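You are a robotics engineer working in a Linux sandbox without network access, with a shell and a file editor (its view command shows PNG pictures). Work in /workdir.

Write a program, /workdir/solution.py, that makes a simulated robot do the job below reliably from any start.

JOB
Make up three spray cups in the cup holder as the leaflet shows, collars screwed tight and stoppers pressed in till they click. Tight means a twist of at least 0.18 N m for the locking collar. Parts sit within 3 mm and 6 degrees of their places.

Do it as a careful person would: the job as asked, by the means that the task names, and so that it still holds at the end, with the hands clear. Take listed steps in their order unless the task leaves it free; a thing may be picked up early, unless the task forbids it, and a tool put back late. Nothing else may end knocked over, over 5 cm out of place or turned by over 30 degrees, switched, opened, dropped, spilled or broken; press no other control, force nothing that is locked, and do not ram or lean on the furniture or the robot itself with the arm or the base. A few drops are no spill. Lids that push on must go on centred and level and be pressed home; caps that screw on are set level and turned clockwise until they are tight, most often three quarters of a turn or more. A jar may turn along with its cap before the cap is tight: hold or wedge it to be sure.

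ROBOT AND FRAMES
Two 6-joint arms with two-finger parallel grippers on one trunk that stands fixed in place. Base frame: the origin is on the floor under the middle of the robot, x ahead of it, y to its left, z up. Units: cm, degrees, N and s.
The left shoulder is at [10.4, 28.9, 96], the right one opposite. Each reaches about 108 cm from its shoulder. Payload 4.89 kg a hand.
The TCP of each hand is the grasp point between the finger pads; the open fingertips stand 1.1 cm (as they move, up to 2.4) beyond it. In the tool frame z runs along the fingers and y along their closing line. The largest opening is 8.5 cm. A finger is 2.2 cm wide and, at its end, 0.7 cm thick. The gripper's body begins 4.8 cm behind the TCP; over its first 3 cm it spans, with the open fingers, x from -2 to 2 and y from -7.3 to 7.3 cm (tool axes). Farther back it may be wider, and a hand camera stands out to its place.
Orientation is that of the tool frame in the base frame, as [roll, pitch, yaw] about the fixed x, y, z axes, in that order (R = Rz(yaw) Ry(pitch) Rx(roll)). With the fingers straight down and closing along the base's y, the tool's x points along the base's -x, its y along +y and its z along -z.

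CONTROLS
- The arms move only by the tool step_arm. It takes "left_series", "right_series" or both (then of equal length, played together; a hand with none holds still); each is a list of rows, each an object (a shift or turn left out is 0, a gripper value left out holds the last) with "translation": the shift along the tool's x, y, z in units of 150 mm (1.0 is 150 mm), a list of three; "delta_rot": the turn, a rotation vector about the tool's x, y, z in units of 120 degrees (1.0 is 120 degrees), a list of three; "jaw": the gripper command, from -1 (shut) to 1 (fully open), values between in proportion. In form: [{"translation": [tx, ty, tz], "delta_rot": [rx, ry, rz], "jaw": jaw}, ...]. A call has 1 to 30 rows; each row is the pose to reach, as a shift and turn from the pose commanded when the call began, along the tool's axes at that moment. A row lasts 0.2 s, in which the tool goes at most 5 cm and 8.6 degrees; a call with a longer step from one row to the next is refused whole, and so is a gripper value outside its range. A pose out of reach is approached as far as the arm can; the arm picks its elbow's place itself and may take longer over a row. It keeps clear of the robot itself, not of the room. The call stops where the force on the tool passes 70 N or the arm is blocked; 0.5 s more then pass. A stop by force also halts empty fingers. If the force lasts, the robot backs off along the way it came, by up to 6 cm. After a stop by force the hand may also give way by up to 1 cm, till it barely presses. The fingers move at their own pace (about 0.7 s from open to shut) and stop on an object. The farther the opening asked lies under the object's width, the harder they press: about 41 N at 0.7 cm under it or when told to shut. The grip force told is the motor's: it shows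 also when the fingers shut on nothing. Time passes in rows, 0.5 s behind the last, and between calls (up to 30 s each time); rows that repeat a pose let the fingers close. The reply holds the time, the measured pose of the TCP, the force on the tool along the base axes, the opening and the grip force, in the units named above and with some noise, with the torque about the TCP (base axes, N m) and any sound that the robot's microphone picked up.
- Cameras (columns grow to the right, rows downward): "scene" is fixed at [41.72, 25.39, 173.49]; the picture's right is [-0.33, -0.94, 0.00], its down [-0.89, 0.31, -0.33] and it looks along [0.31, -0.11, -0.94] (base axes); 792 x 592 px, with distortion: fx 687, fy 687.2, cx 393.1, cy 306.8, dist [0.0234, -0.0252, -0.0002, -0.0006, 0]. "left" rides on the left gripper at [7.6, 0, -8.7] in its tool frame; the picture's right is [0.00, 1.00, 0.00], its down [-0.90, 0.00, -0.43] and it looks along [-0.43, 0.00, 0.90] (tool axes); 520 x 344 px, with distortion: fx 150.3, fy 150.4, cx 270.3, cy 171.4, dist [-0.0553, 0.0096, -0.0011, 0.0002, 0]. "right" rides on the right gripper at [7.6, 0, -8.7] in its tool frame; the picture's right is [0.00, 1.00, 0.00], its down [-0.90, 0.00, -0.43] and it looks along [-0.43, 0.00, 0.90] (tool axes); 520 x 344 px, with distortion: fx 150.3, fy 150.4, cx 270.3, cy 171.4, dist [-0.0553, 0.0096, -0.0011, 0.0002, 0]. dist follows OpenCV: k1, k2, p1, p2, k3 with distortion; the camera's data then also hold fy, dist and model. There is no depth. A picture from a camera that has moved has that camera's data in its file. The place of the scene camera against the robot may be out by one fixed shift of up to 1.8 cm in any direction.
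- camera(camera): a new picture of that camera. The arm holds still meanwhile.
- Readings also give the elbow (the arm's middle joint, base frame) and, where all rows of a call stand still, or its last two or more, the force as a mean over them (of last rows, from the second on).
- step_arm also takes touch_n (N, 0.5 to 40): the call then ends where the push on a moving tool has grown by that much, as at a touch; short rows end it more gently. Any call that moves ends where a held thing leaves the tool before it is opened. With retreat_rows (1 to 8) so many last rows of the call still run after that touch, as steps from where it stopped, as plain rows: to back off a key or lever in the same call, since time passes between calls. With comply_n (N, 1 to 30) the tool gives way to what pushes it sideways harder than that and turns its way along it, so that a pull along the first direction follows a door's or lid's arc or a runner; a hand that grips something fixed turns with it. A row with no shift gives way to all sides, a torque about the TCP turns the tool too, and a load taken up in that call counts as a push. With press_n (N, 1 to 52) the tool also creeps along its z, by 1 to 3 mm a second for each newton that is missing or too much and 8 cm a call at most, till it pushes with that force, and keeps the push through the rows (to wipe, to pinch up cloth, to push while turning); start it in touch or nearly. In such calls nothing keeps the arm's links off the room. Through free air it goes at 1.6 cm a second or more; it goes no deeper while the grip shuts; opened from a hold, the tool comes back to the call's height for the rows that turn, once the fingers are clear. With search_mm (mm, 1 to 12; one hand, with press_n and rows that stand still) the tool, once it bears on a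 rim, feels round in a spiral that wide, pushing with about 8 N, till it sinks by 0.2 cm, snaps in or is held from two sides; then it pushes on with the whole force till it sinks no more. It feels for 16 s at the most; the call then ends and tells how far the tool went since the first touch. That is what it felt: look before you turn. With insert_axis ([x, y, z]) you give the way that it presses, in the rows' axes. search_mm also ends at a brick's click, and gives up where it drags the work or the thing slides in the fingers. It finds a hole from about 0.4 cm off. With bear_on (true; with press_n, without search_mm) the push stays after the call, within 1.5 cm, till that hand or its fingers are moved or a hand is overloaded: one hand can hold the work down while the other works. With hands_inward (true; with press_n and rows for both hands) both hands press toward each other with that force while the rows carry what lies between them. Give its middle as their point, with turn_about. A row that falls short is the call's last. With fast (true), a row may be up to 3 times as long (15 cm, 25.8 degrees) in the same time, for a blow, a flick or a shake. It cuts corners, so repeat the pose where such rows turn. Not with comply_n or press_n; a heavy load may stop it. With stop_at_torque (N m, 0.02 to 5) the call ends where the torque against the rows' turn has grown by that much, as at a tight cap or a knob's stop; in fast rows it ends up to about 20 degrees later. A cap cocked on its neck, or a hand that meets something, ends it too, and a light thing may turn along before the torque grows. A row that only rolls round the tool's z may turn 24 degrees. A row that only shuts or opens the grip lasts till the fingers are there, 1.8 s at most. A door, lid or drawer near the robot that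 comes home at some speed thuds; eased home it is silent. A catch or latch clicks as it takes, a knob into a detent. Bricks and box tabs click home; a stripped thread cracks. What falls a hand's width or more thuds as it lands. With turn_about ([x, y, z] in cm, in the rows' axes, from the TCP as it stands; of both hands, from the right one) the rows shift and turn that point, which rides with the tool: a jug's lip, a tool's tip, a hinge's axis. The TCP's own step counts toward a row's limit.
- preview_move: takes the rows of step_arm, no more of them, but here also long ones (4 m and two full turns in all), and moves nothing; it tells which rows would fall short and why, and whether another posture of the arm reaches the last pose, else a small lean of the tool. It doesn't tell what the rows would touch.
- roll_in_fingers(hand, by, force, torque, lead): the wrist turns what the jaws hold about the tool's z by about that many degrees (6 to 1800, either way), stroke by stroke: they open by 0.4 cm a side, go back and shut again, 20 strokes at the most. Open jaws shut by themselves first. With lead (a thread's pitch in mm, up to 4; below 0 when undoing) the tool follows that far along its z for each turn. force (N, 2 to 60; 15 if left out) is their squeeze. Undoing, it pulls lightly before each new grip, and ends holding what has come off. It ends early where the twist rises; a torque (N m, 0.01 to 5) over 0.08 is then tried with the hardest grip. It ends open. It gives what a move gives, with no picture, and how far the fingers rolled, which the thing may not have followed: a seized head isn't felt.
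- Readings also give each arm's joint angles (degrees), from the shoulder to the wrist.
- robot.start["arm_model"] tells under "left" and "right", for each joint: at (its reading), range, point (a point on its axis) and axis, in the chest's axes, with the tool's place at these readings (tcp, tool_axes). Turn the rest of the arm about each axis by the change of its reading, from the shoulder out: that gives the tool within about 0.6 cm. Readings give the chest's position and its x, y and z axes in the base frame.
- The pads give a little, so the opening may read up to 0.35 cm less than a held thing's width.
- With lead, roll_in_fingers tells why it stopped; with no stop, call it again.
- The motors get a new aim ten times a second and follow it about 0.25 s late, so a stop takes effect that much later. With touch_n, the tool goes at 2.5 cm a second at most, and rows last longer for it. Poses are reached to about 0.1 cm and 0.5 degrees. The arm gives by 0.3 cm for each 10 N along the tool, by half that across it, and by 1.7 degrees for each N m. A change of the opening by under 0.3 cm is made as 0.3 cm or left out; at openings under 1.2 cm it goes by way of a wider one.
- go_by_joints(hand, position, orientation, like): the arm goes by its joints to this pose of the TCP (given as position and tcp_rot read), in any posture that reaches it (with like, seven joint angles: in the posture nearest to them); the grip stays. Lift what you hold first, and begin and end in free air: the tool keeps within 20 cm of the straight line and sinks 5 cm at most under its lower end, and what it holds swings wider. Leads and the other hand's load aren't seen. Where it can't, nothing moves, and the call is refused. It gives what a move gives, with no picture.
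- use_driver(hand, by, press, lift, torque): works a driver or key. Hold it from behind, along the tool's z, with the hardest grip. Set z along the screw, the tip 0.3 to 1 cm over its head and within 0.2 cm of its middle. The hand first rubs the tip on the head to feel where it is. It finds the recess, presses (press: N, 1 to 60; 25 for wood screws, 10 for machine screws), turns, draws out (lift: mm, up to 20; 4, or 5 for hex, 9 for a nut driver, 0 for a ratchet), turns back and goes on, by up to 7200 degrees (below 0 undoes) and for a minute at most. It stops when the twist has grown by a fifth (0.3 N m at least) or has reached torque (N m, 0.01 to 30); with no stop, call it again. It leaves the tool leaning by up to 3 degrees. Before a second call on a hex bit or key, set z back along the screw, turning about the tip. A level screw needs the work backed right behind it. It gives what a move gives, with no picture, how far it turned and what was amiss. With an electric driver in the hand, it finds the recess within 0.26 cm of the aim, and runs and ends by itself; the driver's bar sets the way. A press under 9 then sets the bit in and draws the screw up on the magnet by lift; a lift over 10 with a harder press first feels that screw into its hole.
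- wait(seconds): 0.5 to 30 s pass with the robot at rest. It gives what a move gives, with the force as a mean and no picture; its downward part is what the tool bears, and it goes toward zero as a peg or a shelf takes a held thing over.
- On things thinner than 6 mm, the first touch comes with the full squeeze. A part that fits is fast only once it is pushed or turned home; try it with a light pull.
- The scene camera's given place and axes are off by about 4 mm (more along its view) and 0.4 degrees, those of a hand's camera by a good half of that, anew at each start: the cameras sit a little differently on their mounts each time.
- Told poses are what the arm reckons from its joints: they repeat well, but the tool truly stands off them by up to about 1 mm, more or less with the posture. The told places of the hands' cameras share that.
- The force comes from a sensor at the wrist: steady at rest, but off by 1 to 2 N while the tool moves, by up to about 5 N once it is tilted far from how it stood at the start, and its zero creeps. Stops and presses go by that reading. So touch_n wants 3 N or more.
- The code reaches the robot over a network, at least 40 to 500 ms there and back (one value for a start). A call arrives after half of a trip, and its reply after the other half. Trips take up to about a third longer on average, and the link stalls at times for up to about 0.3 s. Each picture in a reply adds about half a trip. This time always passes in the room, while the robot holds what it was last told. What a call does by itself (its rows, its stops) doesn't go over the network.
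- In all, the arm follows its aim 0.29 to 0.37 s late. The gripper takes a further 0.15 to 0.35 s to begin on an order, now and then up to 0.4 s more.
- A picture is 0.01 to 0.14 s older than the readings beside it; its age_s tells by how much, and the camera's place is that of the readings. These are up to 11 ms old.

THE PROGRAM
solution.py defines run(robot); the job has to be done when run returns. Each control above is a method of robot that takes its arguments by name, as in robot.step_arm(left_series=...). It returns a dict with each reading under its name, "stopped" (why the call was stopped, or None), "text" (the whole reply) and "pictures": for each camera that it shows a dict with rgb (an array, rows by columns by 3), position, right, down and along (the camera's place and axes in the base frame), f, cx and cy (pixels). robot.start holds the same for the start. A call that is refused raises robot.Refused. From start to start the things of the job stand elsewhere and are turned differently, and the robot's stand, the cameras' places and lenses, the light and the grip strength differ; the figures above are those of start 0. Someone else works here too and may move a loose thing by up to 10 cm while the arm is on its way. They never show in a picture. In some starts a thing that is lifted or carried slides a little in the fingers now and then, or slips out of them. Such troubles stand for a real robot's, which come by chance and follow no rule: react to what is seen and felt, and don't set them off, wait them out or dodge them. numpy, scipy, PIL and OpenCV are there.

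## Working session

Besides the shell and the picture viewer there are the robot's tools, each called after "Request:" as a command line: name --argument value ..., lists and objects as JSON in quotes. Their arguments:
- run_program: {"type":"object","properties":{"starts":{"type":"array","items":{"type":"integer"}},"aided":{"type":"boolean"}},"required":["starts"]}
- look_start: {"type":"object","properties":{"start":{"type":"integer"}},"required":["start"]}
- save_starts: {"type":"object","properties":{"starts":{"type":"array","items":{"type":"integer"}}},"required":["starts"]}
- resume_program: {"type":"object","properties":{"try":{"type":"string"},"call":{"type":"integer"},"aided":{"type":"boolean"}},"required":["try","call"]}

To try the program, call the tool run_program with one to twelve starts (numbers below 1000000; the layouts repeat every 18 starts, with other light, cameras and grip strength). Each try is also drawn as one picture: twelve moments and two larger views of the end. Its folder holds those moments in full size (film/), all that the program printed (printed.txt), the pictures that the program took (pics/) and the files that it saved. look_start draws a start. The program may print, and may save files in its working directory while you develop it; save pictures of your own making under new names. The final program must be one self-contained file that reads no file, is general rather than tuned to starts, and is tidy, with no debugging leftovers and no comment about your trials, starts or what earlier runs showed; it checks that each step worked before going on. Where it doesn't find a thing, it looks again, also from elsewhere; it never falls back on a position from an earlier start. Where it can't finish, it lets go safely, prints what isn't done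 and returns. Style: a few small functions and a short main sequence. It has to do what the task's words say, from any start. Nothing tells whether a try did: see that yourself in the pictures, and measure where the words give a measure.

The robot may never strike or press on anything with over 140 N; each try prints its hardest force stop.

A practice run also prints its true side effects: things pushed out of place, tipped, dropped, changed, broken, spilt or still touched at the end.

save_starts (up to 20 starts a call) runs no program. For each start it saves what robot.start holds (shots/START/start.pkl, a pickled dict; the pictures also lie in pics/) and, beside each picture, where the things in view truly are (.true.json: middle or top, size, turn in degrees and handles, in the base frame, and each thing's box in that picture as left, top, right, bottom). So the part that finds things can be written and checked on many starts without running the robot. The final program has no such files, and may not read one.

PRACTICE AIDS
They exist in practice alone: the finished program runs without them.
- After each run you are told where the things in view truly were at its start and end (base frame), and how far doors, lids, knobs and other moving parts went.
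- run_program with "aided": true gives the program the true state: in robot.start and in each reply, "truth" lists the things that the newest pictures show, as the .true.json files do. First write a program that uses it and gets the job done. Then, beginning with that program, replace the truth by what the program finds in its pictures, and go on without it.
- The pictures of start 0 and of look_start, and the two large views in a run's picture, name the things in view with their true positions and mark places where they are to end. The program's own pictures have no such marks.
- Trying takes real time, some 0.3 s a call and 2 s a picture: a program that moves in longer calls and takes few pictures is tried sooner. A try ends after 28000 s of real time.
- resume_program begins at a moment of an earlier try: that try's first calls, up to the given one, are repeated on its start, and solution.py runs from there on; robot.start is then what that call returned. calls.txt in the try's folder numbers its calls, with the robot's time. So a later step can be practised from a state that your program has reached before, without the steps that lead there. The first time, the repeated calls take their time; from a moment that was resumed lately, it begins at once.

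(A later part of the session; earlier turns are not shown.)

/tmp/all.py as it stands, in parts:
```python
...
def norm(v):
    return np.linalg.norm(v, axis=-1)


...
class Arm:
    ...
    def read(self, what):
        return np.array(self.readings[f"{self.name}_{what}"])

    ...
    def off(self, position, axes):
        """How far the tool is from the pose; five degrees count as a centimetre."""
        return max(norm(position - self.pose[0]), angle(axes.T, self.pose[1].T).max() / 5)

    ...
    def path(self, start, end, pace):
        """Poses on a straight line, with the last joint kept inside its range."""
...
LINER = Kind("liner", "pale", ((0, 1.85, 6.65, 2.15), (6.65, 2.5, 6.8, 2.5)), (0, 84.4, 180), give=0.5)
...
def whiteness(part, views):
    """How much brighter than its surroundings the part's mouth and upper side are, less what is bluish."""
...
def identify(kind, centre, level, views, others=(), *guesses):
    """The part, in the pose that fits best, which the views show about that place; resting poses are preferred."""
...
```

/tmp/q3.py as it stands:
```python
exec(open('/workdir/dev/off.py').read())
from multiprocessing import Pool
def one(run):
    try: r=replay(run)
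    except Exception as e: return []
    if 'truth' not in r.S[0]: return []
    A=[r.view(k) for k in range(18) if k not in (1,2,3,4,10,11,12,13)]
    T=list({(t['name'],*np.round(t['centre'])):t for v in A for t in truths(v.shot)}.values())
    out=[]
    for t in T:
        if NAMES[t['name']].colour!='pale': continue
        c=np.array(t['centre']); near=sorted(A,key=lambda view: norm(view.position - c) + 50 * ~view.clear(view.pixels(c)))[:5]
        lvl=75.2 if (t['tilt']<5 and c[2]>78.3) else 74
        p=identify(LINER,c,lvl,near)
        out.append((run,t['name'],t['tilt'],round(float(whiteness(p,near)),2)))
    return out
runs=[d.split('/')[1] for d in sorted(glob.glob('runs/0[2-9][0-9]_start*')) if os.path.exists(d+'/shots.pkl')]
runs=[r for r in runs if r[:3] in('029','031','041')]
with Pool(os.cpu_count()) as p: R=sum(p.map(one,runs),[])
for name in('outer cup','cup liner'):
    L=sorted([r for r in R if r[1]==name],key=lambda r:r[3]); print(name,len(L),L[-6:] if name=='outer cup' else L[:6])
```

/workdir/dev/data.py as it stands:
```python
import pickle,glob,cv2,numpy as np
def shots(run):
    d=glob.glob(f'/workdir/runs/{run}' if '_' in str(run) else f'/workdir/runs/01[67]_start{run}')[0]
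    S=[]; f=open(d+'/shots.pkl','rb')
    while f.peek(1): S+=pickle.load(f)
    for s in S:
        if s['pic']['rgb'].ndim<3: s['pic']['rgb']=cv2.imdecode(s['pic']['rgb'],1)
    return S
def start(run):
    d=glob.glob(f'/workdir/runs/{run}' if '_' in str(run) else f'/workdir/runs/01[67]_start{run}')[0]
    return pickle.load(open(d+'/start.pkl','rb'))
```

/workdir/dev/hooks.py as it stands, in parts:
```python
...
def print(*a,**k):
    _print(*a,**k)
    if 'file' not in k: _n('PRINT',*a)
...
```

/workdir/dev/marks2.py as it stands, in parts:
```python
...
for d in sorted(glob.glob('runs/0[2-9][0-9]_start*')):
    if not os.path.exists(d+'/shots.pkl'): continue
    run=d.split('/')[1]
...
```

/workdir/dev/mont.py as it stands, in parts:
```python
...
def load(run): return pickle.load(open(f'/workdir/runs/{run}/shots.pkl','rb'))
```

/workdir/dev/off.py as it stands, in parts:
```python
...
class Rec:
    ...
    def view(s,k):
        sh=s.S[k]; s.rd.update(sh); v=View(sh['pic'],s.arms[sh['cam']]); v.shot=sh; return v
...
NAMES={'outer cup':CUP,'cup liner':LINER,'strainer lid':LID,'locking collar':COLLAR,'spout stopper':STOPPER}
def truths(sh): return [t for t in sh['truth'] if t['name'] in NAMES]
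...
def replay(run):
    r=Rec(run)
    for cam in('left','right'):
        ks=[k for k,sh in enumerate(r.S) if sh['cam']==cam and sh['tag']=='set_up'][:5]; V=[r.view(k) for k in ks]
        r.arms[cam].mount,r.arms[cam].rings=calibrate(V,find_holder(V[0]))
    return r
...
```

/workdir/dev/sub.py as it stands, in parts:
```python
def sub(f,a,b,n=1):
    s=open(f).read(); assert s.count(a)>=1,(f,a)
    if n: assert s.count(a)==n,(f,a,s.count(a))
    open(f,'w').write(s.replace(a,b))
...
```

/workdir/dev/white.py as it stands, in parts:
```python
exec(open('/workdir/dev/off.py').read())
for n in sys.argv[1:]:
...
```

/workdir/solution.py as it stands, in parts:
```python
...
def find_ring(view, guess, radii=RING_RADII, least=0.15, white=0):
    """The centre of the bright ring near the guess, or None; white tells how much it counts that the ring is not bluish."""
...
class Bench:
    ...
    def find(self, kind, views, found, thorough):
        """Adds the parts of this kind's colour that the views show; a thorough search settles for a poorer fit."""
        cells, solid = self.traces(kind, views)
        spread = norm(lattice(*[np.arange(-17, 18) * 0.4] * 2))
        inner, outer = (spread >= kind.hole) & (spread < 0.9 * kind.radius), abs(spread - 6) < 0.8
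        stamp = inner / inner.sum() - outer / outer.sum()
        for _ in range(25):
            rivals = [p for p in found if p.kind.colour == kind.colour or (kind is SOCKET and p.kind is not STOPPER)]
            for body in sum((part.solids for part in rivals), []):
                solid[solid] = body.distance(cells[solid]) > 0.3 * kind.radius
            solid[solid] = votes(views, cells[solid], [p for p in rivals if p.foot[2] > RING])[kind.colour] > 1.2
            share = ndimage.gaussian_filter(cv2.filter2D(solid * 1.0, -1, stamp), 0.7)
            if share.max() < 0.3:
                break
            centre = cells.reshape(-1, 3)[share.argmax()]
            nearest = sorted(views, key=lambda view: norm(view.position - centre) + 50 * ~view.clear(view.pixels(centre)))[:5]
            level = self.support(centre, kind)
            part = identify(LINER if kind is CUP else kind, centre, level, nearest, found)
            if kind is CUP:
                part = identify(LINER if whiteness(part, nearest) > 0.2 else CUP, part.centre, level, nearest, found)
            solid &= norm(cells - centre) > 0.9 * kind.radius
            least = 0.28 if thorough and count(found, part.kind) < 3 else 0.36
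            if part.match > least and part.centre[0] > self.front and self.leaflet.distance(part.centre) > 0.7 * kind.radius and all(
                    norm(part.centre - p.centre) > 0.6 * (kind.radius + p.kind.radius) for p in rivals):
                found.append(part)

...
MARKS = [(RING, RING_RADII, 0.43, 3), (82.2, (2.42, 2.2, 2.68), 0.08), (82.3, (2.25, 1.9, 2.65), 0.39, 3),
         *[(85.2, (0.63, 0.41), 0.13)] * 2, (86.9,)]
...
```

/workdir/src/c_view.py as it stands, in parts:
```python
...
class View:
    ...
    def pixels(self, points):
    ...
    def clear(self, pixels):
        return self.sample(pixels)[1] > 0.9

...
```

```bash
cd /workdir; sed -i '/^runs=\[r for r in runs/d' /tmp/q3.py; sed -i "s#runs/0\[2-9\]\[0-9\]_start#runs/0[0-9][0-9]_start#" /tmp/q3.py; sed -i 's/L\[-6:\]/L[-14:]/; s/L\[:6\]/L[:14]/' /tmp/q3.py; sed -i 's/^    A=\[r.view/    if len(r.S)<18: return []\n    A=[r.view/' /tmp/q3.py; time python /tmp/q3.py 2>&1 | cut -c1-900; ls dev
```

```text
outer cup 276 [('019_start39', 'outer cup', 0, -0.14), ('020_start61', 'outer cup', 0, -0.14), ('021_start100', 'outer cup', 0, -0.14), ('022_start100', 'outer cup', 0, -0.14), ('022_start115', 'outer cup', 0, -0.14), ('029_start314', 'outer cup', 0, -0.13), ('022_start116', 'outer cup', 0, -0.12), ('021_start111', 'outer cup', 0, -0.11), ('028_start251', 'outer cup', 0, -0.11), ('027_start251', 'outer cup', 0, -0.1), ('020_start61', 'outer cup', 0, -0.08), ('020_start61', 'outer cup', 0, -0.06), ('021_start100', 'outer cup', 0, -0.05), ('022_start100', 'outer cup', 0, -0.05)]
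cup liner 276 [('041_start1019', 'cup liner', 0, 0.2), ('028_start305', 'cup liner', 0, 0.22), ('031_start1009', 'cup liner', 0, 0.25), ('041_start1009', 'cup liner', 0, 0.25), ('041_start1020', 'cup liner', 0, 0.27), ('028_start251', 'cup liner', 0, 0.29), ('027_start251', 'cup liner', 0, 0.3), ('027_start251', 'cup liner', 0, 0.3), ('028_start251', 'cup liner', 0, 0.3), ('029_start309', 'cup liner', 0, 0.3), ('029_start309', 'cup liner', 0, 0.31), ('029_start309', 'cup liner', 0, 0.31), ('041_start1018', 'cup liner', 0, 0.31), ('021_start100', 'cup liner', 0, 0.32)]
acc.py
acc2.py
benches.py
cam.py
cases.py
data.py
det.py
e1.py
e2.py
e3.py
e4.py
e5.py
e6.py
e7.py
e8.py
gone.py
hooks.py
lib0.py
marks.py
marks2.py
mk.sh
mkres.py
mont.py
off.py
old_arm.py
plans.py
rebuild.py
rundet.sh
runplans.sh
shorts.py
shots.py
sights.py
slips.py
states.pkl
stress.py
sub.py
t1.py
white.pkl
white.py
wrap.py
real	1m58.848s
user	3m31.097s
sys	0m2.715s
```

```bash
cd /workdir; cat dev/white.py; cat > /tmp/q4.py <<'E'
exec(open('/workdir/dev/off.py').read())
from multiprocessing import Pool
def one(run):
    try: r=replay(run)
    except Exception as e: return []
    if 'truth' not in r.S[0] or len(r.S)<18: return []
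    groups=[]; prev=-9
    for k,sh in enumerate(r.S):
        if sh['tag']=='survey':
            if k!=prev+1: groups.append([])
            groups[-1].append(k); prev=k
    out=[]
    hold=np.mean([a.rings for a in r.arms.values()],0)
    for g in groups:
        A=[r.view(k) for k in g[:8]]
        T=list({(t['name'],*np.round(t['centre'])):t for v in A for t in truths(v.shot)}.values())
        for t in T:
            if NAMES[t['name']].colour!='pale': continue
            c=np.array(t['centre'])
            if norm(hold[:,:2]-c[:2]).min()<0.6 or c[2]<70: continue
            near=sorted(A,key=lambda view: norm(view.position - c) + 50 * ~view.clear(view.pixels(c)))[:5]
            lvl=75.2 if (t['tilt']<5 and c[2]>78.3) or (t['tilt']>70 and c[2]>77) else 74
            p=identify(LINER,c,lvl,near)
            out.append((run,t['name'],t['tilt'],round(float(np.nan_to_num(whiteness(p,near),nan=-9)),2),(c-hold[1]*[1,1,0]).round(1).tolist()))
    return out
runs=[d.split('/')[1] for d in sorted(glob.glob('runs/0[0-9][0-9]_start*')) if os.path.exists(d+'/shots.pkl')]
with Pool(os.cpu_count()) as p: R=sum(p.map(one,runs),[])
for name in('outer cup','cup liner'):
    L=sorted([r for r in R if r[1]==name],key=lambda r:r[3]); print(name,len(L)); [print('  ',l) for l in (L[-8:] if name=='outer cup' else L[:10])]
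E
time python /tmp/q4.py 2>&1 | cut -c1-300
```

```text
exec(open('/workdir/dev/off.py').read())
for n in sys.argv[1:]:
    if '_' in n:
        r=replay(n); ks=[k for k in range(18) if k not in (1,2,3,4,10,11,12,13)]; A=[r.view(k) for k in ks]
    else:
        r=calibrated(int(n)); A=sum([r.views(c,'survey')+r.views(c,'first') for c in('left','right')],[])
    b=Bench(r.arms['left'].rings,A); found=[]; b.find((CUP,),A,found); T=sum([truths(v.shot) for v in A],[])
    for p in found:
        t=min(T,key=lambda t:norm(p.centre-t['centre']))
        o=[q for q in found if q is not p]; L,C=(identify([k],p.centre,b.support(p.centre),p.views,o) for k in(LINER,CUP))
        print(n,t['name'][-3:],t['tilt'],round(whiteness(L,p.views),2),round(L.match-C.match,2),flush=True)
outer cup 158
   ('028_start251', 'outer cup', 0, -0.13, [-9.6, 37.9, 78.8])
   ('021_start100', 'outer cup', 87, 0.06, [8.8, 11.7, 76.3])
   ('021_start100', 'outer cup', 87, 0.07, [8.8, 11.7, 76.3])
   ('021_start100', 'outer cup', 87, 0.07, [8.8, 11.7, 76.3])
   ('021_start100', 'outer cup', 87, 0.09, [8.8, 11.7, 76.3])
   ('021_start100', 'outer cup', 87, 0.09, [8.8, 11.7, 76.3])
   ('021_start100', 'outer cup', 87, 0.1, [8.8, 11.7, 76.3])
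   ('021_start100', 'outer cup', 87, 0.1, [8.8, 11.7, 76.3])
cup liner 395
   ('021_start106', 'cup liner', 35, -1.02, [1.1, 8.8, 83.9])
   ('029_start314', 'cup liner', 13, -0.95, [-0.4, 4.6, 80.8])
   ('029_start314', 'cup liner', 13, -0.95, [-0.4, 4.6, 80.8])
   ('029_start314', 'cup liner', 13, -0.86, [-0.4, 4.6, 80.8])
   ('029_start314', 'cup liner', 13, -0.85, [-0.4, 4.6, 80.8])
   ('021_start106', 'cup liner', 35, -0.82, [1.1, 8.8, 83.9])
   ('021_start106', 'cup liner', 35, -0.8, [1.1, 8.8, 83.9])
   ('021_start106', 'cup liner', 35, -0.8, [1.1, 8.8, 83.9])
   ('021_start106', 'cup liner', 35, -0.79, [1.1, 8.8, 83.9])
   ('021_start106', 'cup liner', 35, -0.79, [1.1, 8.8, 83.9])
real	1m55.213s
user	3m42.750s
sys	0m2.361s
```

```bash
cd /workdir; sed -i 's/^for name in.*/pickle.dump(R,open("\/tmp\/q4.pkl","wb"))\n&/' /tmp/q4.py; python /tmp/q4.py >/dev/null; sed -i 's/^for name in.*/pickle.dump(R,open("\/tmp\/q3.pkl","wb"))\n&/' /tmp/q3.py; python /tmp/q3.py > /dev/null; python - <<'E'
import pickle,numpy as np
R=pickle.load(open('/tmp/q4.pkl','rb'))+pickle.load(open('/tmp/q3.pkl','rb'))
for name in('outer cup','cup liner'):
  for lo,hi in((0,10),(10,70),(70,100),(100,181)):
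    L=sorted({(r[0][4:],r[2],r[3],str(r[4:])) for r in R if r[1]==name and lo<=r[2]<hi},key=lambda r:r[2]*(1 if name!='outer cup' else -1))
    seen=set(); L=[l for l in L if l[0] not in seen and not seen.add(l[0])]
    print(name,lo,hi,len(L),[(l[0],l[1],l[2]) for l in L[:9]])
E
```

```text
outer cup 0 10 81 [('start100', 0, -0.05), ('start61', 0, -0.06), ('start251', 0, -0.1), ('start111', 0, -0.11), ('start116', 0, -0.12), ('start314', 0, -0.13), ('start39', 0, -0.14), ('start115', 0, -0.14), ('start106', 0, -0.15)]
outer cup 10 70 0 []
outer cup 70 100 41 [('start100', 87, 0.1), ('start104', 87, -0.37), ('start1020', 87, -0.44), ('start108', 88, -0.48), ('start111', 87, -0.49), ('start120', 87, -0.49), ('start1021', 87, -0.5), ('start58', 87, -0.52), ('start102', 87, -0.55)]
outer cup 100 181 0 []
cup liner 0 10 81 [('start1019', 0, 0.2), ('start305', 0, 0.22), ('start1009', 0, 0.25), ('start1020', 0, 0.27), ('start251', 0, 0.29), ('start309', 0, 0.3), ('start1018', 0, 0.31), ('start318', 0, 0.31), ('start100', 0, 0.32)]
cup liner 10 70 8 [('start106', 35, -1.02), ('start314', 13, -0.95), ('start121', 59, 0.47), ('start1021', 59, 0.54), ('start265', 59, 0.58), ('start103', 59, 0.64), ('start301', 59, 0.65), ('start67', 59, 0.67)]
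cup liner 70 100 40 [('start22', 84, 0.19), ('start119', 84, 0.39), ('start101', 94, 0.4), ('start1015', 87, 0.4), ('start109', 84, 0.43), ('start120', 84, 0.44), ('start48', 84, 0.45), ('start61', 84, 0.47), ('start103', 84, 0.48)]
cup liner 100 181 0 []
```

```bash
cd /workdir; cat > /tmp/e2.py <<'E'
exec(open('/workdir/dev/sub.py').read())
sub(M,'whiteness(part, nearest) > 0.2 ','whiteness(part, nearest) > 0.12 ')
E
python /tmp/e2.py; for f in src/*.py; do tail -c 120 $f | cat -A | tail -3 | cut -c1-60; echo ---; done; printf '\n\n' >> src/f_plan.py; cat src/*.py > solution.py; python -m pyflakes solution.py 2>&1 | head; grep -n -B3 '^# ------' solution.py | cut -c1-90; awk 'length>130' solution.py | wc -l
cat > /tmp/q5.py <<'E'
exec(open('/workdir/dev/off.py').read())
r=replay('041_start1019')
for k,sh in enumerate(r.S):
    if sh['n']==140:
        v=r.view(k); arm=r.arms['left']; h,*mark=MARKS[2]; print(find_ring(v,np.r_[arm.rings[0,:2],h],*mark))
E
python /tmp/q5.py
```

```text
    return half + [(x, (-y[1], -y[0]), z) for x, y, z in hal
$
$
---
            self.spin(roll - self.roll(*self.pose))$
$
$
---
    return values[:6], rings + np.pad(values[6:].reshape(3, 
$
$
---
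    return free if leans and (resting.match < 0.45 or kind i
$
$
---
        return all(count(self.parts, kind) >= 3 for kind in 
$
$
---
 0.1:$
                yield rise + abs(side) + way[0] - room, (lin
---
        job.let_go()$
        for arm in job.arms if job.bench else ():$
            job.park(arm)$
---
python3.13: No module named pyflakes
87-    return half + [(x, (-y[1], -y[0]), z) for x, y, z in half]
88-
89-
90:# ---------------------------------------------------------------- the arms
--
214-            self.spin(roll - self.roll(*self.pose))
215-
216-
217:# ---------------------------------------------------------------- pictures
--
369-    return values[:6], rings + np.pad(values[6:].reshape(3, 2), ((0, 0), (0, 1)))
370-
371-
372:# ---------------------------------------------------------------- the parts
--
595-    return free if leans and (resting.match < 0.45 or kind is not STOPPER) else restin
596-
597-
598:# ---------------------------------------------------------------- the bench
--
733-        return all(count(self.parts, kind) >= 3 for kind in KINDS)
734-
735-
736:# ---------------------------------------------------------------- grips and ways
--
923-                yield rise + abs(side) + way[0] - room, (line[0, best], axes[best]), (
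924-
925-
926:# ---------------------------------------------------------------- the job
8
[72.93 -9.79 82.3 ]
```

Request:
run_program --starts '[2000,2001,2002,2003,2004,2005,2006,2007,2008,2009,2010,2011]'

```text
start 2000: the program ran to its end; ended at 1284 s after 559 calls; force stops 0; side effects: none; picture: runs/042_start2000/film.png
truly, at the start (base frame, cm): outer cup middle [52.9, 41.7, 76.3], turned 92.0 degrees; cup liner middle [71.9, 42.1, 78.6], turned 91.0 degrees; strainer lid middle [57.7, -15.7, 77.0], turned -90.0 degrees; outer cup middle [61.8, 30.5, 78.8], turned -88.0 degrees; cup liner middle [72.4, 31.3, 78.6], turned -173.0 degrees; strainer lid middle [58.4, -26.3, 77.0], turned -146.0 degrees; outer cup middle [59.5, 21.7, 78.8], turned 126.0 degrees; cup liner middle [71.2, 24.5, 78.6], turned 95.0 degrees; strainer lid middle [56.3, -36.4, 77.0], turned -122.0 degrees; locking collar middle [66.3, -15.7, 76.0], turned -90.0 degrees; spout stopper middle [73.3, -15.7, 76.4], turned -90.0 degrees; locking collar middle [66.3, -24.5, 76.0], turned -90.0 degrees; spout stopper middle [73.3, -24.5, 76.4], turned -90.0 degrees; locking collar middle [66.3, -33.3, 76.0], turned -90.0 degrees; spout stopper middle [74.2, -39.4, 74.9], turned -175.0 degrees; cup board middle [66.0, 30.7, 74.6], turned -88.0 degrees
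truly, at the end (base frame, cm): outer cup middle [68.0, 12.8, 78.6], turned -26.0 degrees; cup liner middle [68.0, -4.7, 78.9], turned -113.0 degrees; strainer lid middle [68.0, -4.7, 83.4], turned 154.0 degrees; outer cup middle [68.0, -4.8, 78.6], turned 120.0 degrees; cup liner middle [68.0, 12.8, 78.9], turned 19.0 degrees; strainer lid middle [68.0, 4.1, 83.4], turned 124.0 degrees; outer cup middle [68.0, 4.1, 78.6], turned -46.0 degrees; cup liner middle [68.0, 4.1, 78.9], turned -122.0 degrees; strainer lid middle [68.0, 12.7, 83.4], turned 154.0 degrees; locking collar middle [68.0, 12.8, 82.2], turned 144.0 degrees; spout stopper middle [68.0, 12.7, 85.6], turned -73.0 degrees; locking collar middle [68.0, -4.8, 82.2], turned -166.0 degrees; spout stopper middle [68.0, 4.1, 85.6], turned -62.0 degrees; locking collar middle [68.0, 4.1, 82.2], turned -116.0 degrees; spout stopper middle [68.0, -4.7, 85.6], turned 79.0 degrees; lid board middle [64.9, -24.5, 75.0], turned -90.0 degrees
liner 1: the liner is not in the fingers as it should be

start 2001: the program ran to its end; ended at 1214 s after 522 calls; force stops 0; side effects: none; picture: runs/042_start2001/film.png
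truly, at the start (base frame, cm): outer cup middle [54.1, 43.9, 76.3], turned 71.0 degrees; cup liner middle [71.9, 42.7, 78.6], turned -156.0 degrees; strainer lid middle [58.1, -13.4, 77.0], turned 138.0 degrees; outer cup middle [62.1, 32.4, 78.8], turned -96.0 degrees; cup liner middle [70.4, 31.5, 78.6], turned -96.0 degrees; strainer lid middle [57.7, -24.5, 77.0], turned -90.0 degrees; outer cup middle [60.8, 21.9, 78.8], turned -1.0 degrees; cup liner middle [71.7, 24.9, 78.6], turned 79.0 degrees; strainer lid middle [53.7, -38.6, 76.4], turned -88.0 degrees; locking collar middle [68.0, -16.9, 76.0], turned 88.0 degrees; spout stopper middle [73.3, -15.7, 76.4], turned -90.0 degrees; locking collar middle [65.1, -24.4, 76.0], turned -172.0 degrees; spout stopper middle [73.3, -24.5, 76.4], turned -90.0 degrees; locking collar middle [65.9, -36.1, 76.0], turned -112.0 degrees; spout stopper middle [78.2, -32.0, 74.9], turned -12.0 degrees; lid board middle [64.9, -24.5, 75.0], turned -90.0 degrees
truly, at the end (base frame, cm): outer cup middle [67.9, 12.7, 78.6], turned -70.0 degrees; cup liner middle [68.0, -4.8, 78.9], turned 30.0 degrees; strainer lid middle [67.9, 3.9, 83.4], turned 28.0 degrees; outer cup middle [68.0, -4.8, 78.6], turned 112.0 degrees; cup liner middle [67.9, 12.7, 78.9], turned 96.0 degrees; strainer lid middle [67.9, 12.7, 83.4], turned 166.0 degrees; outer cup middle [68.0, 3.9, 78.6], turned -179.0 degrees; cup liner middle [67.9, 3.9, 78.9], turned -41.0 degrees; strainer lid middle [68.0, -4.7, 83.4], turned -91.0 degrees; locking collar middle [68.0, -4.8, 82.2], turned 23.0 degrees; spout stopper middle [67.9, 3.9, 85.6], turned -74.0 degrees; locking collar middle [68.0, 3.9, 82.2], turned 91.0 degrees; spout stopper middle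 [67.9, 12.7, 85.6], turned -70.0 degrees; locking collar middle [67.9, 12.7, 82.2], turned -165.0 degrees; spout stopper middle [68.0, -4.7, 85.6], turned -128.0 degrees; lid board middle [64.9, -24.5, 75.0], turned -90.0 degrees

start 2002: the program ran to its end; ended at 1546 s after 580 calls; force stops 0; side effects: none; picture: runs/042_start2002/film.png
truly, at the start (base frame, cm): outer cup middle [69.5, 37.7, 78.8], turned -150.0 degrees; cup liner middle [82.5, 35.9, 76.1], turned -80.0 degrees; strainer lid middle [62.9, -18.8, 77.0], turned 167.0 degrees; outer cup middle [64.7, 27.0, 78.8], turned -90.0 degrees; cup liner middle [76.6, 27.5, 78.6], turned -69.0 degrees; strainer lid middle [62.7, -29.5, 77.0], turned -90.0 degrees; outer cup middle [63.4, 9.5, 76.3], turned -11.0 degrees; cup liner middle [75.4, 17.4, 78.6], turned -146.0 degrees; strainer lid middle [60.4, -43.3, 76.5], turned -76.0 degrees; locking collar middle [71.3, -20.7, 76.0], turned -90.0 degrees; spout stopper middle [78.3, -20.7, 76.4], turned -90.0 degrees; locking collar middle [72.4, -30.3, 76.0], turned 104.0 degrees; spout stopper middle [78.1, -27.0, 76.1], turned 168.0 degrees; locking collar middle [74.5, -41.7, 76.0], turned -118.0 degrees; spout stopper middle [80.8, -38.6, 76.1], turned -102.0 degrees; lid board middle [69.9, -29.5, 75.0], turned -90.0 degrees
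truly, at the end (base frame, cm): outer cup middle [73.0, -1.0, 78.6], turned 21.0 degrees; cup liner middle [72.9, 7.6, 78.9], turned 61.0 degrees; strainer lid middle [73.0, -1.1, 83.4], turned 54.0 degrees; outer cup middle [73.0, -9.8, 78.6], turned 122.0 degrees; cup liner middle [73.0, -9.9, 78.9], turned 130.0 degrees; strainer lid middle [72.9, 7.6, 83.4], turned 170.0 degrees; outer cup middle [73.0, 7.7, 78.6], turned -135.0 degrees; cup liner middle [73.1, -1.1, 78.9], turned 74.0 degrees; strainer lid middle [73.0, -9.8, 83.4], turned -87.0 degrees; locking collar middle [73.0, -1.0, 82.2], turned 173.0 degrees; spout stopper middle [72.9, 7.6, 85.6], turned -67.0 degrees; locking collar middle [73.0, 7.7, 82.2], turned 13.0 degrees; spout stopper middle [73.0, -9.8, 85.6], turned -129.0 degrees; locking collar middle [73.0, -9.8, 82.2], turned 162.0 degrees; spout stopper middle [73.0, -1.1, 85.6], turned -6.0 degrees; cup board middle [68.9, 27.0, 74.6], turned -90.0 degrees
collar 1: a part is no longer where it was

start 2003: the program ran to its end; ended at 1206 s after 518 calls; force stops 0; side effects: none; picture: runs/042_start2003/film.png
truly, at the start (base frame, cm): outer cup middle [54.7, 35.1, 78.8], turned -90.0 degrees; cup liner middle [65.4, 34.8, 78.6], turned -36.0 degrees; strainer lid middle [52.7, -20.7, 77.0], turned -90.0 degrees; outer cup middle [54.7, 27.0, 78.8], turned -90.0 degrees; cup liner middle [73.7, 25.9, 76.1], turned -101.0 degrees; strainer lid middle [54.0, -29.9, 77.0], turned -74.0 degrees; outer cup middle [54.6, 16.6, 78.8], turned -179.0 degrees; cup liner middle [61.5, 16.2, 78.6], turned 170.0 degrees; strainer lid middle [51.5, -41.8, 77.0], turned -87.0 degrees; locking collar middle [62.2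, -18.5, 76.0], turned 171.0 degrees; spout stopper middle [66.8, -25.0, 76.1], turned -46.0 degrees; locking collar middle [61.3, -29.5, 76.0], turned -90.0 degrees; spout stopper middle [68.3, -29.5, 76.4], turned -90.0 degrees; locking collar middle [60.8, -41.3, 76.0], turned 35.0 degrees; spout stopper middle [73.5, -41.2, 74.9], turned 111.0 degrees; cup board middle [58.9, 27.0, 74.6], turned -90.0 degrees
truly, at the end (base frame, cm): outer cup middle [62.9, 7.7, 78.6], turned 75.0 degrees; cup liner middle [62.9, -9.8, 78.9], turned 167.0 degrees; strainer lid middle [63.1, -1.0, 83.4], turned 156.0 degrees; outer cup middle [63.0, -1.0, 78.6], turned 148.0 degrees; cup liner middle [62.9, 7.7, 78.9], turned 40.0 degrees; strainer lid middle [62.9, 7.7, 83.4], turned -162.0 degrees; outer cup middle [62.9, -9.8, 78.6], turned 37.0 degrees; cup liner middle [63.0, -1.0, 78.9], turned 50.0 degrees; strainer lid middle [62.9, -9.8, 83.4], turned -171.0 degrees; locking collar middle [62.9, -9.8, 82.2], turned 74.0 degrees; spout stopper middle [63.1, -1.0, 85.6], turned -149.0 degrees; locking collar middle [62.9, 7.7, 82.2], turned -163.0 degrees; spout stopper middle [62.9, 7.7, 85.6], turned 17.0 degrees; locking collar middle [63.0, -1.0, 82.2], turned -7.0 degrees; spout stopper middle [62.9, -9.8, 85.6], turned -77.0 degrees; cup board middle [58.9, 27.0, 74.6], turned -90.0 degrees

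start 2004: the program ran to its end; ended at 1321 s after 584 calls; force stops 0; side effects: none; picture: runs/042_start2004/film.png
truly, at the start (base frame, cm): outer cup middle [70.6, 48.5, 76.3], turned 0.0 degrees; cup liner middle [78.1, 40.1, 78.6], turned -90.0 degrees; strainer lid middle [67.8, -17.1, 77.0], turned -87.0 degrees; outer cup middle [73.6, 31.1, 78.8], turned 2.0 degrees; cup liner middle [81.5, 31.9, 78.6], turned -96.0 degrees; strainer lid middle [68.2, -25.9, 77.0], turned -87.0 degrees; outer cup middle [66.1, 29.4, 78.8], turned 91.0 degrees; cup liner middle [85.9, 24.4, 76.1], turned -90.0 degrees; strainer lid middle [63.5, -35.8, 76.5], turned 14.0 degrees; locking collar middle [76.4, -16.7, 76.0], turned -87.0 degrees; spout stopper middle [81.9, -13.8, 76.1], turned 127.0 degrees; locking collar middle [76.8, -25.5, 76.0], turned -87.0 degrees; spout stopper middle [82.3, -21.3, 76.1], turned -79.0 degrees; locking collar middle [77.2, -34.3, 76.0], turned -87.0 degrees; spout stopper middle [88.1, -38.2, 74.9], turned -67.0 degrees; lid board middle [75.4, -25.6, 75.0], turned -87.0 degrees
truly, at the end (base frame, cm): outer cup middle [77.9, 12.9, 78.6], turned 40.0 degrees; cup liner middle [78.0, 4.0, 78.9], turned 94.0 degrees; strainer lid middle [78.0, 3.9, 83.4], turned 158.0 degrees; outer cup middle [78.0, 4.0, 78.6], turned -157.0 degrees; cup liner middle [77.9, -4.8, 78.9], turned 108.0 degrees; strainer lid middle [78.0, 12.8, 83.4], turned 172.0 degrees; outer cup middle [77.9, -4.7, 78.6], turned -45.0 degrees; cup liner middle [78.0, 12.8, 78.9], turned -28.0 degrees; strainer lid middle [77.9, -4.7, 83.4], turned -92.0 degrees; locking collar middle [77.9, -4.7, 82.2], turned 176.0 degrees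; spout stopper middle [77.9, -4.7, 85.6], turned -75.0 degrees; locking collar middle [78.0, 4.0, 82.2], turned 146.0 degrees; spout stopper middle [78.0, 12.8, 85.6], turned -171.0 degrees; locking collar middle [77.9, 12.9, 82.2], turned 157.0 degrees; spout stopper middle [78.0, 3.9, 85.6], turned -111.0 degrees; lid board middle [75.4, -25.6, 75.0], turned -87.0 degrees

start 2005: the program ran to its end; ended at 1536 s after 614 calls; force stops 0; side effects: none; picture: runs/042_start2005/film.png
truly, at the start (base frame, cm): outer cup middle [69.6, 35.7, 78.8], turned 75.0 degrees; cup liner middle [78.7, 43.4, 76.1], turned -17.0 degrees; strainer lid middle [62.7, -20.7, 77.0], turned -90.0 degrees; outer cup middle [64.8, 27.3, 78.8], turned -131.0 degrees; cup liner middle [75.4, 26.4, 78.6], turned -99.0 degrees; strainer lid middle [63.6, -28.3, 77.0], turned 166.0 degrees; outer cup middle [63.3, 13.6, 77.6], turned 137.0 degrees; cup liner middle [74.2, 18.4, 78.6], turned -99.0 degrees; strainer lid middle [62.7, -38.3, 77.0], turned -90.0 degrees; locking collar middle [71.3, -20.7, 76.0], turned -90.0 degrees; spout stopper middle [76.5, -23.9, 76.1], turned 128.0 degrees; locking collar middle [71.3, -29.5, 76.0], turned -90.0 degrees; spout stopper middle [78.3, -31.8, 76.1], turned 19.0 degrees; locking collar middle [71.3, -38.3, 76.0], turned -90.0 degrees; spout stopper middle [82.4, -37.2, 74.9], turned -14.0 degrees; lid board middle [69.9, -29.5, 75.0], turned -90.0 degrees
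truly, at the end (base frame, cm): outer cup middle [73.0, 7.7, 78.6], turned -104.0 degrees; cup liner middle [72.9, 7.7, 78.9], turned 51.0 degrees; strainer lid middle [73.0, -1.0, 83.4], turned 153.0 degrees; outer cup middle [73.0, -1.0, 78.6], turned 31.0 degrees; cup liner middle [72.9, -9.8, 78.9], turned 48.0 degrees; strainer lid middle [72.9, -9.8, 83.4], turned 65.0 degrees; outer cup middle [73.0, -9.9, 78.6], turned -6.0 degrees; cup liner middle [72.9, -1.0, 78.9], turned 101.0 degrees; strainer lid middle [73.0, 7.8, 83.4], turned -167.0 degrees; locking collar middle [73.0, -1.0, 82.2], turned -109.0 degrees; spout stopper middle [73.0, 7.8, 85.6], turned 68.0 degrees; locking collar middle [73.0, -9.9, 82.2], turned -150.0 degrees; spout stopper middle [73.0, -1.0, 85.6], turned 171.0 degrees; locking collar middle [73.0, 7.7, 82.2], turned -115.0 degrees; spout stopper middle [72.9, -9.8, 85.6], turned 129.0 degrees; lid board middle [69.9, -29.5, 75.0], turned -90.0 degrees
collar 1: a part is no longer where it was

start 2006: the program ran to its end; ended at 906 s after 452 calls; force stops 0; side effects: none; picture: runs/042_start2006/film.png
truly, at the start (base frame, cm): outer cup middle [64.7, 40.1, 78.8], turned -90.0 degrees; cup liner middle [81.1, 41.3, 76.1], turned -97.0 degrees; strainer lid middle [62.7, -15.7, 77.0], turned -90.0 degrees; outer cup middle [64.7, 32.0, 78.8], turned -90.0 degrees; cup liner middle [82.2, 31.4, 76.1], turned 116.0 degrees; strainer lid middle [62.9, -25.5, 77.0], turned 96.0 degrees; outer cup middle [63.7, 16.6, 77.6], turned 162.0 degrees; cup liner middle [73.1, 23.9, 78.6], turned -90.0 degrees; strainer lid middle [60.2, -38.4, 76.4], turned -77.0 degrees; locking collar middle [71.3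, -15.7, 76.0], turned -90.0 degrees; spout stopper middle [77.6, -20.1, 76.1], turned -51.0 degrees; locking collar middle [71.3, -24.5, 76.0], turned -90.0 degrees; spout stopper middle [78.3, -24.5, 76.4], turned -90.0 degrees; locking collar middle [72.2, -36.5, 76.0], turned -176.0 degrees; spout stopper middle [78.3, -33.3, 76.4], turned -90.0 degrees; lid board middle [69.9, -24.5, 75.0], turned -90.0 degrees
truly, at the end (base frame, cm): outer cup middle [72.9, 3.9, 78.6], turned 143.0 degrees; cup liner middle [72.9, 3.9, 78.9], turned -66.0 degrees; strainer lid middle [62.7, -15.7, 77.0], turned -90.0 degrees; outer cup middle [73.0, 12.7, 78.6], turned -101.0 degrees; cup liner middle [80.1, 15.4, 76.1], turned 179.0 degrees; strainer lid middle [62.9, -25.5, 77.0], turned 96.0 degrees; outer cup middle [72.9, -4.8, 78.6], turned 143.0 degrees; cup liner middle [72.9, -4.8, 78.9], turned -119.0 degrees; strainer lid middle [60.2, -38.4, 76.4], turned -77.0 degrees; locking collar middle [71.3, -15.7, 76.0], turned -90.0 degrees; spout stopper middle [77.6, -20.1, 76.1], turned -51.0 degrees; locking collar middle [71.3, -24.5, 76.0], turned -90.0 degrees; spout stopper middle [78.3, -24.5, 76.4], turned -90.0 degrees; locking collar middle [72.2, -36.5, 76.0], turned -176.0 degrees; spout stopper middle [78.3, -33.3, 76.4], turned -90.0 degrees; lid board middle [69.9, -24.5, 75.0], turned -90.0 degrees
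liner 3: stopped in row 9 (left hand): the held thing left the tool; the commanded pose is now the measured one
liner 3: the liner is not in the fingers as it should be
liner 3: the liner is not in the fingers as it should be
liner 3: the liner is not in the fingers as it should be
liner 3: the liner is not in the fingers as it should be
liner 3: the liner is not in the fingers as it should be
liner 3: the liner is not in the fingers as it should be
liner 3: the liner is not in the fingers as it should be
Stopped: liner 3 could not be put in place. Not done: liner 3, lid 3, lid 2, lid 1, collar 3, collar 2, collar 1, stopper 3, stopper 2, stopper 1

start 2007: the program ran to its end; ended at 1128 s after 477 calls; force stops 0; side effects: none; picture: runs/042_start2007/film.png
truly, at the start (base frame, cm): outer cup middle [59.7, 40.1, 78.8], turned -90.0 degrees; cup liner middle [71.2, 39.5, 78.6], turned 62.0 degrees; strainer lid middle [57.7, -15.7, 77.0], turned -90.0 degrees; outer cup middle [59.7, 32.0, 78.8], turned -90.0 degrees; cup liner middle [72.1, 31.2, 78.6], turned -88.0 degrees; strainer lid middle [57.6, -23.7, 77.0], turned 39.0 degrees; outer cup middle [55.7, 22.6, 78.8], turned -39.0 degrees; cup liner middle [68.1, 23.9, 78.6], turned -90.0 degrees; strainer lid middle [54.6, -35.3, 77.0], turned -146.0 degrees; locking collar middle [67.2, -15.6, 76.0], turned -3.0 degrees; spout stopper middle [73.3, -15.7, 76.4], turned -90.0 degrees; locking collar middle [66.3, -24.5, 76.0], turned -90.0 degrees; spout stopper middle [73.3, -24.5, 76.4], turned -90.0 degrees; locking collar middle [66.3, -33.3, 76.0], turned -90.0 degrees; spout stopper middle [73.3, -33.3, 76.4], turned -90.0 degrees; cup board middle [63.9, 32.0, 74.6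], turned -90.0 degrees
truly, at the end (base frame, cm): outer cup middle [68.0, 4.0, 78.6], turned 22.0 degrees; cup liner middle [68.0, 4.0, 78.9], turned -153.0 degrees; strainer lid middle [68.0, -4.8, 83.4], turned 152.0 degrees; outer cup middle [68.0, 12.8, 78.6], turned 88.0 degrees; cup liner middle [68.0, 12.8, 78.9], turned 111.0 degrees; strainer lid middle [68.0, 4.0, 83.4], turned -52.0 degrees; outer cup middle [67.9, -4.7, 78.6], turned 147.0 degrees; cup liner middle [68.0, -4.8, 78.9], turned 72.0 degrees; strainer lid middle [68.0, 12.8, 83.4], turned 121.0 degrees; locking collar middle [68.0, 12.8, 82.2], turned -112.0 degrees; spout stopper middle [68.0, 4.0, 85.6], turned -80.0 degrees; locking collar middle [67.9, -4.7, 82.2], turned -153.0 degrees; spout stopper middle [68.0, -4.8, 85.6], turned -64.0 degrees; locking collar middle [68.0, 4.0, 82.2], turned -110.0 degrees; spout stopper middle [68.0, 12.8, 85.6], turned -57.0 degrees; cup board middle [63.9, 32.0, 74.6], turned -90.0 degrees

start 2008: the program ran to its end; ended at 1369 s after 555 calls; force stops 0; side effects: none; picture: runs/042_start2008/film.png
truly, at the start (base frame, cm): outer cup middle [70.6, 38.6, 78.8], turned -52.0 degrees; cup liner middle [80.4, 37.8, 78.6], turned -13.0 degrees; strainer lid middle [67.7, -20.7, 77.0], turned -90.0 degrees; outer cup middle [71.2, 22.2, 78.8], turned 114.0 degrees; cup liner middle [67.4, 13.1, 77.4], turned -9.0 degrees; strainer lid middle [67.7, -29.5, 77.0], turned -90.0 degrees; outer cup middle [81.4, 18.6, 78.8], turned 179.0 degrees; cup liner middle [79.8, 26.2, 78.6], turned 57.0 degrees; strainer lid middle [66.1, -41.6, 77.0], turned 156.0 degrees; locking collar middle [76.3, -20.7, 76.0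], turned -90.0 degrees; spout stopper middle [83.3, -20.7, 76.4], turned -90.0 degrees; locking collar middle [76.3, -29.5, 76.0], turned -90.0 degrees; spout stopper middle [82.1, -27.8, 76.1], turned 63.0 degrees; locking collar middle [77.9, -39.6, 76.0], turned 37.0 degrees; spout stopper middle [83.6, -43.1, 75.2], turned -179.0 degrees; lid board middle [74.9, -29.5, 75.0], turned -90.0 degrees
truly, at the end (base frame, cm): outer cup middle [78.0, -1.0, 78.6], turned 160.0 degrees; cup liner middle [77.9, -1.0, 78.9], turned -172.0 degrees; strainer lid middle [77.9, -1.0, 83.4], turned 155.0 degrees; outer cup middle [77.9, -9.8, 78.6], turned -34.0 degrees; cup liner middle [77.9, -9.7, 78.9], turned -126.0 degrees; strainer lid middle [78.0, 7.8, 83.4], turned 177.0 degrees; outer cup middle [78.0, 7.8, 78.6], turned 89.0 degrees; cup liner middle [78.0, 7.8, 78.9], turned -96.0 degrees; strainer lid middle [77.9, -9.7, 83.4], turned 54.0 degrees; locking collar middle [78.0, -1.0, 82.2], turned 157.0 degrees; spout stopper middle [78.0, 7.8, 85.6], turned -68.0 degrees; locking collar middle [77.9, -9.8, 82.2], turned -160.0 degrees; spout stopper middle [77.9, -1.0, 85.6], turned 148.0 degrees; locking collar middle [78.0, 7.8, 82.2], turned -35.0 degrees; spout stopper middle [77.9, -9.7, 85.6], turned -135.0 degrees; cup board middle [74.8, 27.7, 74.6], turned -93.0 degrees

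start 2009: the program ran to its end; ended at 1237 s after 510 calls; force stops 0; side effects: none; picture: runs/042_start2009/film.png
truly, at the start (base frame, cm): outer cup middle [60.8, 38.9, 78.8], turned -154.0 degrees; cup liner middle [68.7, 36.7, 78.6], turned 162.0 degrees; strainer lid middle [62.7, -20.7, 77.0], turned -90.0 degrees; outer cup middle [65.4, 22.9, 78.8], turned -64.0 degrees; cup liner middle [76.9, 26.1, 78.6], turned 73.0 degrees; strainer lid middle [62.7, -29.5, 77.0], turned -90.0 degrees; outer cup middle [64.0, 12.7, 77.6], turned 89.0 degrees; cup liner middle [82.1, 20.3, 76.1], turned 98.0 degrees; strainer lid middle [62.7, -38.3, 77.0], turned -90.0 degrees; locking collar middle [72.2, -19.4, 76.0], turned -4.0 degrees; spout stopper middle [78.3, -20.7, 76.4], turned -90.0 degrees; locking collar middle [71.3, -29.5, 76.0], turned -90.0 degrees; spout stopper middle [77.0, -31.5, 76.1], turned -163.0 degrees; locking collar middle [70.8, -39.4, 76.0], turned 1.0 degrees; spout stopper middle [76.6, -39.7, 76.1], turned -175.0 degrees; lid board middle [69.9, -29.5, 75.0], turned -90.0 degrees
truly, at the end (base frame, cm): outer cup middle [72.9, 7.7, 78.6], turned 12.0 degrees; cup liner middle [72.9, -1.0, 78.9], turned -11.0 degrees; strainer lid middle [73.0, -1.0, 83.4], turned 160.0 degrees; outer cup middle [73.0, -1.0, 78.6], turned 121.0 degrees; cup liner middle [73.0, -9.8, 78.9], turned -88.0 degrees; strainer lid middle [73.0, 7.8, 83.4], turned 177.0 degrees; outer cup middle [73.0, -9.8, 78.6], turned -55.0 degrees; cup liner middle [73.0, 7.7, 78.9], turned -139.0 degrees; strainer lid middle [73.0, -9.8, 83.4], turned 166.0 degrees; locking collar middle [73.0, -9.8, 82.2], turned -27.0 degrees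; spout stopper middle [73.0, 7.8, 85.6], turned -70.0 degrees; locking collar middle [73.0, -1.0, 82.2], turned -142.0 degrees; spout stopper middle [73.0, -9.8, 85.6], turned -170.0 degrees; locking collar middle [72.9, 7.7, 82.2], turned -67.0 degrees; spout stopper middle [73.0, -1.0, 85.6], turned -165.0 degrees; cup board middle [68.9, 27.0, 74.6], turned -90.0 degrees

start 2010: the program ran to its end; ended at 2199 s after 949 calls; force stops 0; side effects: cp cup1 on the floor; picture: runs/042_start2010/film.png
truly, at the start (base frame, cm): outer cup middle [70.0, 49.0, 76.3], turned 10.0 degrees; cup liner middle [82.0, 43.5, 78.6], turned 5.0 degrees; strainer lid middle [72.8, -18.8, 77.0], turned 14.0 degrees; outer cup middle [71.7, 32.8, 78.8], turned -99.0 degrees; cup liner middle [93.4, 31.4, 76.1], turned -86.0 degrees; strainer lid middle [72.1, -26.9, 77.0], turned -173.0 degrees; outer cup middle [70.8, 23.9, 78.8], turned -61.0 degrees; cup liner middle [86.6, 23.3, 78.6], turned -179.0 degrees; strainer lid middle [70.5, -38.4, 76.5], turned 40.0 degrees; locking collar middle [81.3, -15.7, 76.0], turned -90.0 degrees; spout stopper middle [88.3, -15.7, 76.4], turned -90.0 degrees; locking collar middle [81.3, -24.5, 76.0], turned -90.0 degrees; spout stopper middle [88.3, -24.5, 76.4], turned -90.0 degrees; locking collar middle [80.2, -36.8, 76.0], turned 75.0 degrees; spout stopper middle [93.5, -15.1, 74.9], turned 80.0 degrees; cup board middle [78.9, 32.0, 74.6], turned -90.0 degrees
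truly, at the end (base frame, cm): outer cup middle [54.3, 36.8, 2.3], turned 74.0 degrees; cup liner middle [82.0, 43.5, 78.6], turned 5.0 degrees; strainer lid middle [72.8, -18.8, 77.0], turned 14.0 degrees; outer cup middle [82.9, 3.9, 78.6], turned -169.0 degrees; cup liner middle [93.4, 31.4, 76.1], turned -86.0 degrees; strainer lid middle [72.1, -26.9, 77.0], turned -173.0 degrees; outer cup middle [82.9, -4.8, 78.6], turned -117.0 degrees; cup liner middle [86.6, 23.3, 78.6], turned -179.0 degrees; strainer lid middle [70.5, -38.4, 76.5], turned 40.0 degrees; locking collar middle [81.3, -15.7, 76.0], turned -90.0 degrees; spout stopper middle [88.3, -15.7, 76.4], turned -90.0 degrees; locking collar middle [81.3, -24.5, 76.0], turned -90.0 degrees; spout stopper middle [88.3, -24.5, 76.4], turned -90.0 degrees; locking collar middle [80.2, -36.8, 76.0], turned 75.0 degrees; spout stopper middle [93.5, -15.1, 74.9], turned 80.0 degrees; cup board middle [78.9, 32.0, 74.6], turned -90.0 degrees
cup 2: a part is no longer where it was
cup 3: stopped in row 10 (left hand): the held thing left the tool; the commanded pose is now the measured one
cup 3: no way to bring a cup to the holder
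cup 3: no way to bring a cup to the holder
cup 3: no way to bring a cup to the holder
cup 3: no way to bring a cup to the holder
cup 3: no way to bring a cup to the holder
cup 3: no way to bring a cup to the holder
cup 3: no way to bring a cup to the holder
Stopped: cup 3 could not be put in place. Not done: cup 3, liner 1, liner 2, liner 3, lid 3, lid 2, lid 1, collar 3, collar 2, collar 1, stopper 3, stopper 2, stopper 1

start 2011: the program ran to its end; ended at 1184 s after 521 calls; force stops 0; side effects: none; picture: runs/042_start2011/film.png
truly, at the start (base frame, cm): outer cup middle [59.6, 43.9, 76.3], turned 4.0 degrees; cup liner middle [72.1, 34.1, 78.6], turned 153.0 degrees; strainer lid middle [57.7, -20.7, 77.0], turned -90.0 degrees; outer cup middle [58.7, 26.9, 78.8], turned 163.0 degrees; cup liner middle [70.5, 26.8, 78.6], turned 173.0 degrees; strainer lid middle [59.5, -28.9, 77.0], turned -90.0 degrees; outer cup middle [56.5, 19.5, 78.8], turned -79.0 degrees; cup liner middle [75.6, 18.3, 77.3], turned 98.0 degrees; strainer lid middle [58.1, -40.4, 77.0], turned -160.0 degrees; locking collar middle [67.5, -19.6, 76.0], turned 16.0 degrees; spout stopper middle [73.3, -20.7, 76.4], turned -90.0 degrees; locking collar middle [66.3, -29.5, 76.0], turned -90.0 degrees; spout stopper middle [73.3, -29.5, 76.4], turned -90.0 degrees; locking collar middle [66.6, -41.2, 76.0], turned -62.0 degrees; spout stopper middle [77.7, -32.6, 74.9], turned -21.0 degrees; lid board middle [64.9, -29.5, 75.0], turned -90.0 degrees
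truly, at the end (base frame, cm): outer cup middle [67.9, 7.8, 78.6], turned 60.0 degrees; cup liner middle [68.1, -9.8, 78.9], turned -45.0 degrees; strainer lid middle [68.1, -1.0, 83.4], turned 149.0 degrees; outer cup middle [68.0, -9.8, 78.6], turned -45.0 degrees; cup liner middle [68.1, -1.0, 78.9], turned 6.0 degrees; strainer lid middle [67.9, 7.8, 83.4], turned 179.0 degrees; outer cup middle [68.0, -1.1, 78.6], turned 112.0 degrees; cup liner middle [67.9, 7.8, 78.9], turned -40.0 degrees; strainer lid middle [68.1, -9.8, 83.4], turned 112.0 degrees; locking collar middle [68.0, -9.8, 82.2], turned -95.0 degrees; spout stopper middle [68.1, -1.0, 85.6], turned -78.0 degrees; locking collar middle [68.0, -1.1, 82.2], turned -155.0 degrees; spout stopper middle [67.9, 7.8, 85.6], turned -53.0 degrees; locking collar middle [67.9, 7.8, 82.2], turned -115.0 degrees; spout stopper middle [68.1, -9.8, 85.6], turned -23.0 degrees; lid board middle [64.9, -29.5, 75.0], turned -90.0 degrees
```

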